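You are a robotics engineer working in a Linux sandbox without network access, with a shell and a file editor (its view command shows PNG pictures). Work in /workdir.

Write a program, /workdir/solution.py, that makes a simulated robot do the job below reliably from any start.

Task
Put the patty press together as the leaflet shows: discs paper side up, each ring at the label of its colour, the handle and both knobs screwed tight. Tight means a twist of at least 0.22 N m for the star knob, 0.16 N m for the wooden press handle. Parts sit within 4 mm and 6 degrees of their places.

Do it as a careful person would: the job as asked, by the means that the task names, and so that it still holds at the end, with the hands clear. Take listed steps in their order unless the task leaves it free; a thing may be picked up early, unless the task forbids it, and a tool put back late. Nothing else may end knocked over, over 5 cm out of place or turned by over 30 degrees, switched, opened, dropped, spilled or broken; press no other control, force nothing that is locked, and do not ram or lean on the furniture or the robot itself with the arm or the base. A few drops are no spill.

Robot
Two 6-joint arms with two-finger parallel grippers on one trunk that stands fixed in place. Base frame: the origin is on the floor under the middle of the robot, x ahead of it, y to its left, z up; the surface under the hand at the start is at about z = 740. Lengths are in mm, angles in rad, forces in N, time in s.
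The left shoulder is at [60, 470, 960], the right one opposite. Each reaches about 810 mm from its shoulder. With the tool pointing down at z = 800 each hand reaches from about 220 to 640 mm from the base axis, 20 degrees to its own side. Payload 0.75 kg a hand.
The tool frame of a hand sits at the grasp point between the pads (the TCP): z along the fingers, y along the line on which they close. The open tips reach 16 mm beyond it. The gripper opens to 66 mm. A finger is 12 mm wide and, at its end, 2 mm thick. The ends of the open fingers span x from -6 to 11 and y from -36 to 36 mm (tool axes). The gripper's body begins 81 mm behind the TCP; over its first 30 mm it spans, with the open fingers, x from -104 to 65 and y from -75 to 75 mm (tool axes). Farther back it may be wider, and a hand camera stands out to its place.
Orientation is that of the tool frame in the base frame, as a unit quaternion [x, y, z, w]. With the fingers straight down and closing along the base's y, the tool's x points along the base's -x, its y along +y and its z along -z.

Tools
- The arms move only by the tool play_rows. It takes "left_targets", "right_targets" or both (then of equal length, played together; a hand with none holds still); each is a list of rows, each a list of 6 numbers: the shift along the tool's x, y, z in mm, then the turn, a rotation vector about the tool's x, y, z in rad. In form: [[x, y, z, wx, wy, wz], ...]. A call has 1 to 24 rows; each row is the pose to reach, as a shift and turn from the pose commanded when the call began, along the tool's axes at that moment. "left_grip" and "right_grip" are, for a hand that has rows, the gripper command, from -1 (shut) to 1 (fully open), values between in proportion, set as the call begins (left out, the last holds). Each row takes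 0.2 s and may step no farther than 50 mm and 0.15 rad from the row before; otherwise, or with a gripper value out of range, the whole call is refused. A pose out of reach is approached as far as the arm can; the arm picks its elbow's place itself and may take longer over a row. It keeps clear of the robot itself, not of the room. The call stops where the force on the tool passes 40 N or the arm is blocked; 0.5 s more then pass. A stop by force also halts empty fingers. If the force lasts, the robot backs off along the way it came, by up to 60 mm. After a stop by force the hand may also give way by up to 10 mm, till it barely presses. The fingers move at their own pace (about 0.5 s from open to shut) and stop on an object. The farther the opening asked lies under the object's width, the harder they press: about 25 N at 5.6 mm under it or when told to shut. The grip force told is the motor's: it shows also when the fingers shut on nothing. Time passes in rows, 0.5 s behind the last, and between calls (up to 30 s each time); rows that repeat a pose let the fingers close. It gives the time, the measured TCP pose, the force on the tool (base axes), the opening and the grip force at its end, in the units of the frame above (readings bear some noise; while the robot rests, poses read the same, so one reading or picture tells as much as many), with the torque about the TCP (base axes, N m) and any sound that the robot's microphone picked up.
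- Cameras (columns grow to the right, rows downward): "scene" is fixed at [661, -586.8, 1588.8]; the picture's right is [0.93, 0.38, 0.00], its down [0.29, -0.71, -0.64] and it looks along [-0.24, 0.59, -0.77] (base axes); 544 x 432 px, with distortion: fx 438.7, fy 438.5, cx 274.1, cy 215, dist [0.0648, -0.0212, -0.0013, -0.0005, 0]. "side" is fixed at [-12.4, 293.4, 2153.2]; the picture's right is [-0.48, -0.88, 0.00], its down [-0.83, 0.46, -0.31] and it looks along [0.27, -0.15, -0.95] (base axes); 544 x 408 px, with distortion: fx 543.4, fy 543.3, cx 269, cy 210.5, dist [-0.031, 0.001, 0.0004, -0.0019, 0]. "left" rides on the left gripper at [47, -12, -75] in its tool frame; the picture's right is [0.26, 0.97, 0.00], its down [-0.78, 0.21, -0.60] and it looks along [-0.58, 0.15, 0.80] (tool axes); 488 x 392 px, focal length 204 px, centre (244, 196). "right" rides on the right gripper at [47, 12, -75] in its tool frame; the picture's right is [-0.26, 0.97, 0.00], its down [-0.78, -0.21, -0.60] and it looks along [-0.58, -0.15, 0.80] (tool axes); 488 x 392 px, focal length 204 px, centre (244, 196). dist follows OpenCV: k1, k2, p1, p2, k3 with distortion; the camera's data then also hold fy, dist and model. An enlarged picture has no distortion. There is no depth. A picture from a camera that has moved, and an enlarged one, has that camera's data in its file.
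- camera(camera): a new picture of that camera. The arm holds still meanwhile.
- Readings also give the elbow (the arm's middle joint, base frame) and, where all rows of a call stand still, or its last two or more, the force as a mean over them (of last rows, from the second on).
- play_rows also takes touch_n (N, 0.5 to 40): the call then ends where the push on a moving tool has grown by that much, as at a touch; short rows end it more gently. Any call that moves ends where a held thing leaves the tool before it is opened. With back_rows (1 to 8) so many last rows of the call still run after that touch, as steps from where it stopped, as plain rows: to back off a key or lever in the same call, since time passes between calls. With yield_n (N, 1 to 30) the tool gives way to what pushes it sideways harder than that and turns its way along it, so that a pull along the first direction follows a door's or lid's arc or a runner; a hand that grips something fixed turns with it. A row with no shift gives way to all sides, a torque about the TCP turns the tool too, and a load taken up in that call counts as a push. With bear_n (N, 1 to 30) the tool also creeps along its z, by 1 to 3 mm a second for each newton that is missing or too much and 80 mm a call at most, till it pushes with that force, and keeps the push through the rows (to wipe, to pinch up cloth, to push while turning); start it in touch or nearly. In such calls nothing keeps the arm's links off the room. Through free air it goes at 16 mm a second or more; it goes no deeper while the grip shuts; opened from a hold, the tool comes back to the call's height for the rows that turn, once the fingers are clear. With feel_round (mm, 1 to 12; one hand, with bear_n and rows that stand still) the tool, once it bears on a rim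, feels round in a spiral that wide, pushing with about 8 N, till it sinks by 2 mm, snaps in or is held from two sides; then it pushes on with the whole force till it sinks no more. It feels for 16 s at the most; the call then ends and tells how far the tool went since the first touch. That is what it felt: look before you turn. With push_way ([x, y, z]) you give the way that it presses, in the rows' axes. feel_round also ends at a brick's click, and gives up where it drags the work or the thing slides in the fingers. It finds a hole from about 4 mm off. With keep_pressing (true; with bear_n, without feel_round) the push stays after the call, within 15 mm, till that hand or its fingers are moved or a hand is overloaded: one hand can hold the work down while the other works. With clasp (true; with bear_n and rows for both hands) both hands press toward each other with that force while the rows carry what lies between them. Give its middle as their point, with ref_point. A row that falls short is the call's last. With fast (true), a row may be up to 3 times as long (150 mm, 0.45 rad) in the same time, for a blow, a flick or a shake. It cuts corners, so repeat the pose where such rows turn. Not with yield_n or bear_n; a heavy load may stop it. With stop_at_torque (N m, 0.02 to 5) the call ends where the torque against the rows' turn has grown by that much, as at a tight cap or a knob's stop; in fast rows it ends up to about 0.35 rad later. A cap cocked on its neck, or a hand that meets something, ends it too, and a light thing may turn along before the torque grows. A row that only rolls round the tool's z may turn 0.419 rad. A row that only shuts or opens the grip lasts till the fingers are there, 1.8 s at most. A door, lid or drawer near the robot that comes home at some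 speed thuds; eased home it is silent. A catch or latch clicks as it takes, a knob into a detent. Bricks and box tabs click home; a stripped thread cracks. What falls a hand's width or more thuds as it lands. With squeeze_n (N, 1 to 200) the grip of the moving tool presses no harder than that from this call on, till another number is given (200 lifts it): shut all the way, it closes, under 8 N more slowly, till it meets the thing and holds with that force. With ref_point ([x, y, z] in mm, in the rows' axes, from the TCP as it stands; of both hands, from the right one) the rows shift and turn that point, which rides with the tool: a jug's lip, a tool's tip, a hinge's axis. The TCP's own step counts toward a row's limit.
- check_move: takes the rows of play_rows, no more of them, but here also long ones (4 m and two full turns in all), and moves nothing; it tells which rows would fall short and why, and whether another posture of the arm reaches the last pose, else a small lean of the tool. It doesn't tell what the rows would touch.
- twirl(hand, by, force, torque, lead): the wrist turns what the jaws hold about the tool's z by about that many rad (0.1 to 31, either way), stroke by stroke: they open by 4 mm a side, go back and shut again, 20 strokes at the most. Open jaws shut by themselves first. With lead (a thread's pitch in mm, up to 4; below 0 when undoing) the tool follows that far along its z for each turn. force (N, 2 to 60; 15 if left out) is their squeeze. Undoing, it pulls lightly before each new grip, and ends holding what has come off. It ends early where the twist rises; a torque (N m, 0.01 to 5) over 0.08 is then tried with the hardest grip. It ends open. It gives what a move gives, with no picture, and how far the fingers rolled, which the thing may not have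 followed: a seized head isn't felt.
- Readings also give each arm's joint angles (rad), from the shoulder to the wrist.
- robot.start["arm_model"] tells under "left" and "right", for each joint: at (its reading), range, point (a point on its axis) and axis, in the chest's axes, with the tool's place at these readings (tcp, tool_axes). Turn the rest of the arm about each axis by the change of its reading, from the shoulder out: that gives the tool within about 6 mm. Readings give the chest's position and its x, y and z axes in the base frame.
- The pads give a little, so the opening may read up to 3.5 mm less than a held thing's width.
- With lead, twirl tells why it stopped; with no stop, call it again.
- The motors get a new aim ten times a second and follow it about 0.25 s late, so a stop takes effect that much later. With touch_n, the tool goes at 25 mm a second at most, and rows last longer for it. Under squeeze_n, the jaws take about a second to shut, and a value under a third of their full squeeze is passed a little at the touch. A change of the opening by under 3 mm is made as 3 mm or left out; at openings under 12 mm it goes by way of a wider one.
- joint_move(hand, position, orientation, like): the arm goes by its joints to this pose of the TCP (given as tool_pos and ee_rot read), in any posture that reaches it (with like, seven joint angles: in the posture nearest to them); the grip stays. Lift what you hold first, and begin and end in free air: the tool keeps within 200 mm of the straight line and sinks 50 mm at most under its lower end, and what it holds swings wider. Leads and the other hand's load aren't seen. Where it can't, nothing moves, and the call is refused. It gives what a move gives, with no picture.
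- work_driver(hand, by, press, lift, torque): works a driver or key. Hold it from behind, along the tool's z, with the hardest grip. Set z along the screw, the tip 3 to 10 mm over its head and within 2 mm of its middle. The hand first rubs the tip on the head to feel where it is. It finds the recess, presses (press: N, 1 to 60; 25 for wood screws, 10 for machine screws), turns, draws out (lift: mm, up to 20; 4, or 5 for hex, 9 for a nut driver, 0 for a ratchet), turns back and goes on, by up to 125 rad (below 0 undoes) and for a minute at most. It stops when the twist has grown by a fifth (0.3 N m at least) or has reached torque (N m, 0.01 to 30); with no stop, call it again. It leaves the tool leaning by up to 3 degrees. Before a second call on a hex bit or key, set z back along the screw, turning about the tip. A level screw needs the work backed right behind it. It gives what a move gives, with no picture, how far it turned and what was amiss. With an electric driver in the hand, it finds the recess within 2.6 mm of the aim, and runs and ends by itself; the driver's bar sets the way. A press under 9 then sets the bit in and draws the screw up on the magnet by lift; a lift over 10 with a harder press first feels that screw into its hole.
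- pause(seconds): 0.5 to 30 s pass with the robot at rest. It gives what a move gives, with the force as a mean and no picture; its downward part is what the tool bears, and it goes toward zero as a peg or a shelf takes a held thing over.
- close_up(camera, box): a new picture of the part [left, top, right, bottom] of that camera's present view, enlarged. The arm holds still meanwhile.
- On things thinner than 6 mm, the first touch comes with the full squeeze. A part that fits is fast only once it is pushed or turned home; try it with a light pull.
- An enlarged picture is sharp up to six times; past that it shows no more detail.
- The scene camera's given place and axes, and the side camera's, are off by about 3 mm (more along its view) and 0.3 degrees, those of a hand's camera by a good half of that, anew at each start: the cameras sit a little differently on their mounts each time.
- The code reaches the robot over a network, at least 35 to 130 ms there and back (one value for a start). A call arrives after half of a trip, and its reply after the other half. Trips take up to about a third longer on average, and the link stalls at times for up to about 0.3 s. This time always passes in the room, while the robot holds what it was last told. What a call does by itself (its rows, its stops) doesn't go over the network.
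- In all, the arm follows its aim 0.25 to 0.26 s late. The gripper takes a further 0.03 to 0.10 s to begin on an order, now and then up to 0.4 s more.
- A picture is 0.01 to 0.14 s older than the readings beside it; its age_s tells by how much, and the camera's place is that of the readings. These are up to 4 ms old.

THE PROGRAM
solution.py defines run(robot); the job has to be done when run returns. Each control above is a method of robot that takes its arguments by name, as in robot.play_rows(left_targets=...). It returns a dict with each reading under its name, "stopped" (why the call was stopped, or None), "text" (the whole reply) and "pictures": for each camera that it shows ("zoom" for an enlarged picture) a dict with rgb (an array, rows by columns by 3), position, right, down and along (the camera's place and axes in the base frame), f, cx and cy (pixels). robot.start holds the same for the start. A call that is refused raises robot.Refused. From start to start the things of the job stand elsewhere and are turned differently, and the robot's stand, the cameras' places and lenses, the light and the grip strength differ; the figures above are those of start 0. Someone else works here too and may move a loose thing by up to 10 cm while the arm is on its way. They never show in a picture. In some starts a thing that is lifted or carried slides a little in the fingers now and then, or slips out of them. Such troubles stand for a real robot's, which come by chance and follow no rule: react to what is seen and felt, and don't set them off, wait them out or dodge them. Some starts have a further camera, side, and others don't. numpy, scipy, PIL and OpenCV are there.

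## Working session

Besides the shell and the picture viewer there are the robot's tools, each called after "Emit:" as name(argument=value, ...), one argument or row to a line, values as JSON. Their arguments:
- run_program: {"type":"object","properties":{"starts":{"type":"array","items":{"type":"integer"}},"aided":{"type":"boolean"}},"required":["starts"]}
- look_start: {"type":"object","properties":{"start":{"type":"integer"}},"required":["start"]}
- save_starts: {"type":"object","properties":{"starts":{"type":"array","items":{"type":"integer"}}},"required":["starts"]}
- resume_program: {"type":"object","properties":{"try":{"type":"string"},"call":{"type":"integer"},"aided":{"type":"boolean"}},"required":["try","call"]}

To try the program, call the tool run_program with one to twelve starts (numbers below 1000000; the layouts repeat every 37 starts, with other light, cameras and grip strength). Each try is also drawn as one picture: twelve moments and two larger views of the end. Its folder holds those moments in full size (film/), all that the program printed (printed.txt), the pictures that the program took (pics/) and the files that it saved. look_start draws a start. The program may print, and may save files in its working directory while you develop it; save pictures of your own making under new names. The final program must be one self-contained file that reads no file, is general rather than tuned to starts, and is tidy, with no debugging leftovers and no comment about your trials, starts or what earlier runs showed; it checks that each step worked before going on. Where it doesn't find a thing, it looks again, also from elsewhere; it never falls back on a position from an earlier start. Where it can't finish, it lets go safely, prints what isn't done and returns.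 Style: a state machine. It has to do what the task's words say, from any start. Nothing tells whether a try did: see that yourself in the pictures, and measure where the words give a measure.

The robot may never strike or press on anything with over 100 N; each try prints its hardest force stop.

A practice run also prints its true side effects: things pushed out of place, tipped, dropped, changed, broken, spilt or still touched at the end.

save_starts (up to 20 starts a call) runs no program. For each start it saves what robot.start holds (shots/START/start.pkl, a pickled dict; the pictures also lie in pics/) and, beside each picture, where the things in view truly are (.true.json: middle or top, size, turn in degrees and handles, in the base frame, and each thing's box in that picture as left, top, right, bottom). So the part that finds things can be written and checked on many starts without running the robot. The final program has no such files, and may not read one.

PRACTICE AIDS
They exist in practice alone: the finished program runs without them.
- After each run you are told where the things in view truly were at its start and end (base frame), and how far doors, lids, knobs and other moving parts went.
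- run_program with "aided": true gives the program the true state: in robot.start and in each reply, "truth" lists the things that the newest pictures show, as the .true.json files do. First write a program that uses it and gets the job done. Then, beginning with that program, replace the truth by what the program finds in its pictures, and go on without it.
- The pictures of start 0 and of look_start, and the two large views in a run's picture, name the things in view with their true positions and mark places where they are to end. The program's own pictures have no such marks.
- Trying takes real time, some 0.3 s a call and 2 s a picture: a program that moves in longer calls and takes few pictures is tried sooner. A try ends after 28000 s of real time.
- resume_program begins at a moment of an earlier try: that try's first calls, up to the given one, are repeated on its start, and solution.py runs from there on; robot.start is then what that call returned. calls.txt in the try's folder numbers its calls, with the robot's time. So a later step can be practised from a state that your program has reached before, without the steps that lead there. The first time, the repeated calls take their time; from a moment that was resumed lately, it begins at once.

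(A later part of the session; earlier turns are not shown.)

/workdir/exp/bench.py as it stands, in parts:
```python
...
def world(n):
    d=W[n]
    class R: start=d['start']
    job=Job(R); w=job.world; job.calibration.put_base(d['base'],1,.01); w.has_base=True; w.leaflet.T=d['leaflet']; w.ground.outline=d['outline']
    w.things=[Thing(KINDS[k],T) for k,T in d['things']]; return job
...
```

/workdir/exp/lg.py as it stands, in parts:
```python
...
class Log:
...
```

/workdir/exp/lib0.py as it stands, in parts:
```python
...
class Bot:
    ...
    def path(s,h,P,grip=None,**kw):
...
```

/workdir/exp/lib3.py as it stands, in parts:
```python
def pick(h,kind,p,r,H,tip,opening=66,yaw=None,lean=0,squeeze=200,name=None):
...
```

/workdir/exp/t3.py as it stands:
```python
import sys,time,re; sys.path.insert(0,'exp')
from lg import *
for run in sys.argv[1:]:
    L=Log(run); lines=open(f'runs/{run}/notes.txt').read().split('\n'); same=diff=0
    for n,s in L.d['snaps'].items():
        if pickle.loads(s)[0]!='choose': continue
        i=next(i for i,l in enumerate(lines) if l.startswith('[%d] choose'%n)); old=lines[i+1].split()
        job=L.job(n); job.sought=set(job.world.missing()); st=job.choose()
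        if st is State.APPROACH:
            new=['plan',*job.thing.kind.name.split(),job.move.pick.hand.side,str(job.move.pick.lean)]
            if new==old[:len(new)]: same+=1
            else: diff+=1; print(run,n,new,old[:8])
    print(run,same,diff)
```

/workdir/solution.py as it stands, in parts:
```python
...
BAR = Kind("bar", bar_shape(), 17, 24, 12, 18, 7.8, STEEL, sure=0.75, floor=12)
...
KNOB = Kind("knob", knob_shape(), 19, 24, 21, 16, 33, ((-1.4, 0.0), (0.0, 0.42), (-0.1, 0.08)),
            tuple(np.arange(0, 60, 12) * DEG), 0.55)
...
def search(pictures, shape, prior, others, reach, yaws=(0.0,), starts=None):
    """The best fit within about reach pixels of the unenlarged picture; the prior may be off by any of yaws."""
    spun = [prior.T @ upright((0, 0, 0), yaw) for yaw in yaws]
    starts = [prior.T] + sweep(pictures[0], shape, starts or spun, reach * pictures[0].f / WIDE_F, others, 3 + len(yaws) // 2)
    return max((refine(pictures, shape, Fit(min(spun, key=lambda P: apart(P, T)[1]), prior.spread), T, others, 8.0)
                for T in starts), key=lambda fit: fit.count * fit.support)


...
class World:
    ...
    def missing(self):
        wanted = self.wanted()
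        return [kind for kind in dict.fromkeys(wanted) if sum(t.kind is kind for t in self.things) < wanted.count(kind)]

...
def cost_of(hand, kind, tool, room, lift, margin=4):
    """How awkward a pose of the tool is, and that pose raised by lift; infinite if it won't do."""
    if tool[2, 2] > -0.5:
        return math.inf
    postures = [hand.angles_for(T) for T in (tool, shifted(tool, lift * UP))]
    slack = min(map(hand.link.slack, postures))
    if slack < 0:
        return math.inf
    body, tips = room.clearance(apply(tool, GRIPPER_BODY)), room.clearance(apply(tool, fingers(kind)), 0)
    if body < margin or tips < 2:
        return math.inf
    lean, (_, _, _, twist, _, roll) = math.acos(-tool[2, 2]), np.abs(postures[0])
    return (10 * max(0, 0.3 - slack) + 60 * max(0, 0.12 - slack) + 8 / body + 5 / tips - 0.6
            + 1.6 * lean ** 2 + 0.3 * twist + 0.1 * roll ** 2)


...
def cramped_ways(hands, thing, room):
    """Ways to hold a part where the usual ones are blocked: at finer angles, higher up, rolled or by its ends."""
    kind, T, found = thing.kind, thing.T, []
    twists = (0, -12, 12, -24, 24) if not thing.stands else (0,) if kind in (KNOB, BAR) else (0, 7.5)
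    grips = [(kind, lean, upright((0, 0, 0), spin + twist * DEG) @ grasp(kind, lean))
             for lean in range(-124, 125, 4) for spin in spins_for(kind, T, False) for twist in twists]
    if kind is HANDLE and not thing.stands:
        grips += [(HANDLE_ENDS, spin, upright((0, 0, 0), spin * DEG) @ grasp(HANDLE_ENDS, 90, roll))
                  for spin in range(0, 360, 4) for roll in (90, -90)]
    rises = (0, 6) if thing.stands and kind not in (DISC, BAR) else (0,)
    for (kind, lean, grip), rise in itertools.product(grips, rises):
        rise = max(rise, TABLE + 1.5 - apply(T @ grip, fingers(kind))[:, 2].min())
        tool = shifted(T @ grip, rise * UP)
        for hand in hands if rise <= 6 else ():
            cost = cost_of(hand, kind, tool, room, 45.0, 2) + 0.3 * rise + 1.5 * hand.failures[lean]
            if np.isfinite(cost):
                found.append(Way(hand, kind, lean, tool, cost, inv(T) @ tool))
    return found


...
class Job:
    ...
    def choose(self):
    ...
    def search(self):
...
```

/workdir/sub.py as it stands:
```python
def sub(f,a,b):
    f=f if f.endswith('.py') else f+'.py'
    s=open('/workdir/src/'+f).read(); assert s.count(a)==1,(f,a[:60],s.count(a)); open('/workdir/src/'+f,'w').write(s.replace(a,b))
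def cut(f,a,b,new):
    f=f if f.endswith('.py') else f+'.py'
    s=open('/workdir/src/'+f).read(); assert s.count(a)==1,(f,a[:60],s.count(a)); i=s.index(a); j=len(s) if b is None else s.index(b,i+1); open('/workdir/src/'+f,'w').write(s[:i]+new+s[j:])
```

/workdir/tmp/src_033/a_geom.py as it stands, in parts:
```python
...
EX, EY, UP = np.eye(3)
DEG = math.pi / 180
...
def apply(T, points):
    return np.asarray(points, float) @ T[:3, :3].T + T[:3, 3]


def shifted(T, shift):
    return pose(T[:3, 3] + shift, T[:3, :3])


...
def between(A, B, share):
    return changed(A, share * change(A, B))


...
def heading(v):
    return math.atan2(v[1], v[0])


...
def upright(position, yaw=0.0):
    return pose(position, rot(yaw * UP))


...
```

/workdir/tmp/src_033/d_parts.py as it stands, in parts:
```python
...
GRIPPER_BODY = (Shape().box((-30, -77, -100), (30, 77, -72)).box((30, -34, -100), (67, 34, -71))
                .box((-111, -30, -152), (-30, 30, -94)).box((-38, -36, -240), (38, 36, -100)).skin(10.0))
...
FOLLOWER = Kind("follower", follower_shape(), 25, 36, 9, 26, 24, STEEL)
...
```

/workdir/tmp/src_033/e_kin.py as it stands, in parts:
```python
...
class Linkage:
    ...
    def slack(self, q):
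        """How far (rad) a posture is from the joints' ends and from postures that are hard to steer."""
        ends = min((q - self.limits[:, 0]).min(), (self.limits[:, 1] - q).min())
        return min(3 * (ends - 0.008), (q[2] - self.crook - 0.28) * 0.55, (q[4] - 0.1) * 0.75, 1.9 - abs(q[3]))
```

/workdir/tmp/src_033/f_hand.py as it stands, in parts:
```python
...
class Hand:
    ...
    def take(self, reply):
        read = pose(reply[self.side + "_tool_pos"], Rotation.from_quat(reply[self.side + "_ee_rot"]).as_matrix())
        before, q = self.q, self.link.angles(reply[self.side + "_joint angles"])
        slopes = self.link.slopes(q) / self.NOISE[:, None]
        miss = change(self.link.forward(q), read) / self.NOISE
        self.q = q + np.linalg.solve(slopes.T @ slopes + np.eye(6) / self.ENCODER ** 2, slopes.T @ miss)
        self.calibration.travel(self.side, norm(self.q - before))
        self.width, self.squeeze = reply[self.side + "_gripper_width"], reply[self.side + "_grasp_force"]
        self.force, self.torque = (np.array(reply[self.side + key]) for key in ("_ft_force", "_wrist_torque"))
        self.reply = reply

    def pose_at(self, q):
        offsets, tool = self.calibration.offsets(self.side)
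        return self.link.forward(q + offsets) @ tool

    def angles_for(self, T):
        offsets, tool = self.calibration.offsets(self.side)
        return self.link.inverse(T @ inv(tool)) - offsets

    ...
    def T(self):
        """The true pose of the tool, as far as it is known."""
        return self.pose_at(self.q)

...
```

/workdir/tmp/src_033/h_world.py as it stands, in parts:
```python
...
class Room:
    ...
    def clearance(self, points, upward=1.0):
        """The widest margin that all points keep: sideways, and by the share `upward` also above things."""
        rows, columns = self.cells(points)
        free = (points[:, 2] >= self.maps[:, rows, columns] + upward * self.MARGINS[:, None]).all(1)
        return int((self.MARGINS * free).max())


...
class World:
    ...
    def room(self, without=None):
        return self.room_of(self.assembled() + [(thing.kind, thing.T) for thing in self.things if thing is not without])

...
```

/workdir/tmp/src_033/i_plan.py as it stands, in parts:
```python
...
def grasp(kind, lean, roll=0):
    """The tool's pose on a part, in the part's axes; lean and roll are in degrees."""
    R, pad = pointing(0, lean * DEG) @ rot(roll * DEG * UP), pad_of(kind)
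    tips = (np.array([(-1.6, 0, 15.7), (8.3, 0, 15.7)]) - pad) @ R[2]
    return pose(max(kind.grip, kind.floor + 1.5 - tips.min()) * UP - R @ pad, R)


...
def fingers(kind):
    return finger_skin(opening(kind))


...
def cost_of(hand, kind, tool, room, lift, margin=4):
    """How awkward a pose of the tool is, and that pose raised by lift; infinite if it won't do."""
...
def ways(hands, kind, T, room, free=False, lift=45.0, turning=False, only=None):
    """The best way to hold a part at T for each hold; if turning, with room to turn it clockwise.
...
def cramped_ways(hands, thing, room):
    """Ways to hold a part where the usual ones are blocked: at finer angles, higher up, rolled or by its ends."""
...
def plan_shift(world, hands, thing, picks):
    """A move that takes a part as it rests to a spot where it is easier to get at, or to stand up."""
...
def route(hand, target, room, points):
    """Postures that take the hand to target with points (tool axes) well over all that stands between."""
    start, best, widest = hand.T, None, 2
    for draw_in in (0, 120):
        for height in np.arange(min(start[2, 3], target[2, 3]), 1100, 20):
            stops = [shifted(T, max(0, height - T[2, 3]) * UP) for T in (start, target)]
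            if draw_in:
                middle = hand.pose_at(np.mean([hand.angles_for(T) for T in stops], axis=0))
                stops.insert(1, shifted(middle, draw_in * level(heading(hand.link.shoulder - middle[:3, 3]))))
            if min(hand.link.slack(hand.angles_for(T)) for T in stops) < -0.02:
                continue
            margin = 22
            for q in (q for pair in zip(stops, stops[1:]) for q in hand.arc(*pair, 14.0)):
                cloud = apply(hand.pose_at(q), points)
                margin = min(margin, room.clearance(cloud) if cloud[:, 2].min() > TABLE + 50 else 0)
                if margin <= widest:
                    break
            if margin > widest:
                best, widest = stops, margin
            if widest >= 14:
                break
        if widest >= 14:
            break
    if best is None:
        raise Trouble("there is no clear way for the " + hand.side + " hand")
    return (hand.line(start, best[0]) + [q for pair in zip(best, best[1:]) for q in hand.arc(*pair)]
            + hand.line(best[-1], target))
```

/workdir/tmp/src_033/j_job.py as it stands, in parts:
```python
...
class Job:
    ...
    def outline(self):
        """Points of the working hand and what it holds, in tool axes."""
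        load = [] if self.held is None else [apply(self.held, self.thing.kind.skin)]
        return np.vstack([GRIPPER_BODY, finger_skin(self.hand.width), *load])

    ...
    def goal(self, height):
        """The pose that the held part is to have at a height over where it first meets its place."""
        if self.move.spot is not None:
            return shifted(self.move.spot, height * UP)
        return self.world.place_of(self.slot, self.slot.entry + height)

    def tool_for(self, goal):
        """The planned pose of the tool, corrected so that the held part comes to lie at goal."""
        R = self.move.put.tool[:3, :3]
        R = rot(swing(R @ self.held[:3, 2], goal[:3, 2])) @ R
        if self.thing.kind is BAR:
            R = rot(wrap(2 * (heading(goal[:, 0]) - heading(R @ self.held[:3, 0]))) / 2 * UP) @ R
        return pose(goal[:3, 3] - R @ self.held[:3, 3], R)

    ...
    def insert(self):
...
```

View /workdir/tmp/m.png

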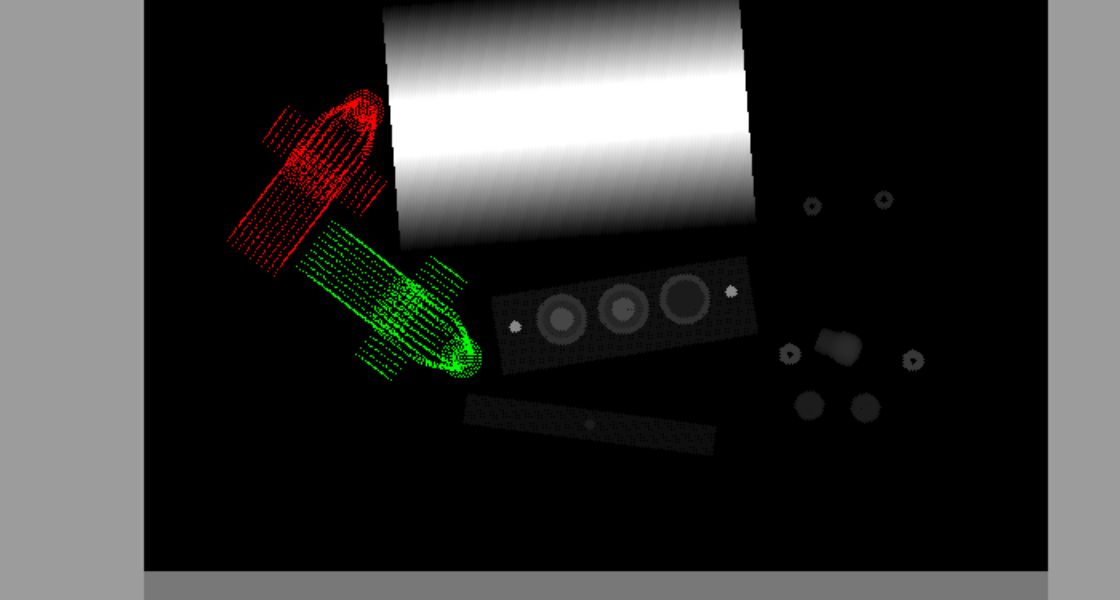

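```bash
cd /workdir && cat > tmp/ed.py <<'E'
from sub import *
sub('i_plan','''    """Postures that take the hand to target with points (tool axes) well over all that stands between."""
    start, best, widest = hand.T, None, 2
    for draw_in in (0, 120):
''','''    """Postures that take the hand to target with points (tool axes) well over all that stands between.

    Where the direct way is tight, the hand draws in toward its shoulder: halfway, or else at either end.
    """
    start, best, widest = hand.T, None, 2
    for draw_in, share in ((0, 0), (120, 0.5), (120, 0), (120, 1)):
''')
sub('i_plan','''                middle = hand.pose_at(np.mean([hand.angles_for(T) for T in stops], axis=0))
''','''                middle = hand.pose_at(np.dot((1 - share, share), [hand.angles_for(T) for T in stops]))
''')
sub('i_plan','''                break
        if widest >= 14:
            break
    if best is None:''','''                break
        if widest >= 14 or (draw_in and best is not None):
            break
    if best is None:''')
E
./py tmp/ed.py; ./mk; cat > exp/d29.py <<'E'
import sys,time; sys.path.insert(0,'exp')
from lg import *
np.set_printoptions(precision=3,suppress=True,linewidth=160)
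L=Log('033_start29')
job=L.job(859); hand=job.hand; room=job.world.room()
target=job.tool_for(job.goal(70)); points=job.outline(); t=time.time()
qs=route(hand,target,room,points); print(time.time()-t,len(qs))
for q in qs: print(hand.pose_at(q)[:3,3],room.clearance(apply(hand.pose_at(q),points)),round(hand.link.slack(q),2))
job=L.job(886); th=[t for t in job.world.things if t.kind is FOLLOWER][0]; room=job.world.room(th); hand=job.hands[1]
print(len(ways(job.hands,FOLLOWER,th.T,room)),len(cramped_ways(job.hands,th,room)))
best=[]
for lean in range(40,64,2):
  for spin in np.arange(0,360,5)*DEG:
   for rise in (0,3,6):
    tool=shifted(th.T@upright((0,0,0),spin)@grasp(FOLLOWER,lean),rise*UP)
    sl=min(hand.link.slack(hand.angles_for(T)) for T in (tool,shifted(tool,45*UP)))
    b,tp=room.clearance(apply(tool,GRIPPER_BODY)),room.clearance(apply(tool,fingers(FOLLOWER)),0)
    if b>=2 and tp>=2: best.append((round(sl,3),lean,round(spin/DEG),rise,b,tp))
print(sorted(best)[::-1][:15])
E
./py exp/d29.py; for r in runs/033_*; do echo $r $(stat -c %y $r/log.pkl | cut -c12-19) $(grep -o "real=[0-9]*" $r/notes.txt | tail -1); done; ls runs/033_start29
```

```text
0.3282163143157959 32
[756.444 247.939 825.294] 8 0.21
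[756.444 247.939 845.294] 8 0.21
[756.444 247.939 865.294] 8 0.21
[756.444 247.939 885.294] 8 0.21
[756.444 247.939 905.294] 8 0.2
[740.942 249.597 906.965] 8 0.28
[724.141 253.095 908.366] 14 0.3
[705.987 258.397 909.168] 22 0.29
[686.372 265.445 909.076] 22 0.27
[665.143 274.15  907.847] 22 0.26
[642.118 284.403 905.294] 22 0.23
[638.919 265.271 909.039] 22 0.27
[634.129 246.921 912.283] 14 0.3
[627.865 229.492 915.002] 8 0.34
[620.253 213.108 917.18 ] 8 0.38
[611.432 197.878 918.813] 14 0.42
[601.546 183.899 919.908] 22 0.46
[590.748 171.251 920.481] 22 0.5
[579.193 159.996 920.558] 22 0.51
[567.039 150.182 920.173] 22 0.49
[554.442 141.836 919.37 ] 22 0.48
[541.559 134.971 918.202] 22 0.46
[528.541 129.582 916.725] 22 0.44
[515.531 125.647 915.005] 22 0.43
[502.667 123.128 913.111] 22 0.41
[490.077 121.972 911.116] 22 0.39
[477.878 122.11  909.097] 22 0.38
[466.175 123.463 907.13 ] 22 0.36
[455.058 125.938 905.294] 22 0.34
[455.058 125.938 885.913] 22 0.35
[455.058 125.938 866.532] 22 0.35
[455.058 125.938 847.151] 22 0.35
0 0
[(np.float64(0.112), 62, 330, 6, 2, 8), (np.float64(0.112), 60, 330, 6, 2, 8), (np.float64(0.09), 62, 330, 3, 2, 8), (np.float64(0.09), 60, 330, 3, 2, 8), (np.float64(0.068), 60, 330, 0, 2, 8), (np.float64(0.067), 62, 330, 0, 2, 8), (np.float64(0.038), 62, 325, 6, 8, 8), (np.float64(0.037), 60, 325, 6, 8, 8), (np.float64(0.029), 58, 325, 6, 8, 8), (np.float64(0.015), 62, 325, 3, 8, 8), (np.float64(0.015), 60, 325, 3, 8, 8), (np.float64(0.013), 56, 325, 6, 4, 8), (np.float64(0.007), 58, 325, 3, 8, 8), (np.float64(-0.008), 62, 325, 0, 4, 8), (np.float64(-0.008), 60, 325, 0, 8, 8)]
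runs/033_start26 07:24:39 real=3915
runs/033_start29 06:40:45 real=1264
runs/033_start30 07:41:55 real=4921
runs/033_start31 07:24:38 real=3900
runs/033_start49 07:29:31 real=4176
runs/033_start52 07:22:13 real=3737
runs/033_start53 07:16:41 real=3435
runs/033_start57 07:19:53 real=3626
runs/033_start58 07:42:55 real=4998
runs/033_start61 07:16:14 real=3395
runs/033_start64 07:36:15 real=4579
runs/033_start65 07:37:27 real=4684
calls.txt
film
film.png
log.pkl
notes.txt
pics
printed.txt
solution.py
```

```bash
cd /workdir && cat > tmp/ed.py <<'E'
from sub import *
sub('i_plan','''    if tool[2, 2] > -0.5:
''','''    if tool[2, 2] > -0.49:
''')
E
./py tmp/ed.py; ./mk; (timeout 100 ./py exp/t3.py 033_start29 033_start52 &) ; cat > exp/d29.py <<'E'
import sys,time; sys.path.insert(0,'exp')
from lg import *
L=Log('033_start29'); job=L.job(886); job.sought=set(job.world.missing()); print(job.choose(), job.move.pick.lean, job.move.cost, job.move.spot[:3,3])
import ast,re
src=open('solution.py').read(); tree=ast.parse(src)
names=set()
for n in ast.walk(tree):
    if isinstance(n,(ast.FunctionDef,ast.ClassDef)): names.add(n.name)
    elif isinstance(n,ast.Name) and isinstance(n.ctx,ast.Store): names.add(n.id)
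    elif isinstance(n,ast.Attribute) and isinstance(n.ctx,ast.Store): names.add(n.attr)
    elif isinstance(n,ast.alias): names.add((n.asname or n.name).split('.')[0])
    elif isinstance(n,ast.arg): names.add(n.arg)
print('once:',[n for n in sorted(names) if len(re.findall(r'\b'+n+r'\b',src))<2])
print('lines',src.count('\n'),'longest',max(map(len,src.split('\n'))))
print([l for l in src.split('\n') if re.search(r'print\(|open\(|truth|pickle|debug|TODO|\btrial|\bstart \d',l)])
E
./py exp/d29.py; head -40 solution.py; sleep 45
```

```text
State.SEARCH 60 inf [761.61 244.93 740.  ]
once: ['__post_init__', 'approach', 'choose', 'finish', 'force', 'inspect', 'recover', 'screw', 'set_down', 'survey', 'verify']
lines 2368 longest 126
['                print(f"{state.name.lower()} ({self.slot.name if self.slot else \'start\'}): {trouble}")', '        print("Not done: " + ", ".join(undone) if undone else "The press is put together.")']
import functools
import itertools
import math
from collections import Counter
from dataclasses import dataclass, replace
from enum import Enum, auto

import cv2
import numpy as np
from scipy.spatial.transform import Rotation

# ---------------------------------------------------------------------------
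# Poses: 4 x 4 matrices, in mm
# ---------------------------------------------------------------------------

EX, EY, UP = np.eye(3)
DEG = math.pi / 180
norm = np.linalg.norm


def unit(v):
    return v / np.maximum(norm(v, axis=-1, keepdims=True), 1e-12)


def rot(vector):
    return cv2.Rodrigues(np.asarray(vector, float))[0]


def rotvec(R):
    return Rotation.from_matrix(R).as_rotvec()


def pose(position=(0, 0, 0), R=None):
    T = np.eye(4)
    T[:3, 3] = position
    if R is not None:
        T[:3, :3] = R
    return T
```

```bash
cd /workdir && cat > tmp/ed.py <<'E'
from sub import *
sub('f_hand','''        self.force, self.torque = (np.array(reply[self.side + key]) for key in ("_ft_force", "_wrist_torque"))
        self.reply = reply
''','''        self.torque, self.reply = np.array(reply[self.side + "_wrist_torque"]), reply
''')
E
./py tmp/ed.py; ./mk; grep -n "\.force" src/*.py; timeout 110 ./py exp/t3.py 033_start52 > tmp/t3.txt 2>&1 &
cd /workdir; cat > exp/d29.py <<'E'
import sys,time; sys.path.insert(0,'exp')
from lg import *
L=Log('033_start29'); job=L.job(886); th=[t for t in job.world.things if t.kind is FOLLOWER][0]; room=job.world.room(th); hand=job.hands[1]
cw=cramped_ways(job.hands,th,room); print([(w.lean,round(w.cost,1)) for w in cw], heading(th.T[:,0])/DEG)
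print(plan_shift(job.world,job.hands,th,cw).cost)
for spin in np.arange(300,345,2.5):
  for lean in (56,60):
   for rise in (0,6):
    tool=shifted(upright(th.T[:3,3],spin*DEG)@grasp(FOLLOWER,lean),rise*UP)
    c=cost_of(hand,FOLLOWER,tool,room,45,2)
    if np.isfinite(c): print(spin,lean,rise,c)
E
./py exp/d29.py; wait; cat tmp/t3.txt
```

```text
[] -0.31801373791632864
inf
325.0 56 6 12.893548769276856
325.0 60 6 10.620522100236553
327.5 56 0 14.935501726098524
327.5 56 6 11.883981419998658
327.5 60 0 11.930999326832207
327.5 60 6 8.797242523367197
033_start52 705 ['plan', 'green', 'ring', 'left', '8'] ['plan', 'green', 'ring', 'left', '16', '0.3', '0.3', '[445.5']
033_start52 26 1
```

```bash
cd /workdir && cat > tmp/ed.py <<'E'
from sub import *
sub('i_plan','''else (0,) if kind in (KNOB, BAR) else (0, 7.5)''','''else (0,) if kind in (KNOB, BAR) else (0, 5, 10)''')
E
./py tmp/ed.py; ./mk; ./py exp/d29.py | head -2; rm -rf tmp/src_034; cp -r src tmp/src_034; tail -5 solution.py; grep -c "" solution.py; python3 -c "import solution" && echo ok
```

```text
[(56, np.float64(14.7)), (60, np.float64(13.9))] -0.31801373791632864
19.661021869241136
        return State.END


def run(robot):
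    Job(robot).run()
2367
ok
```

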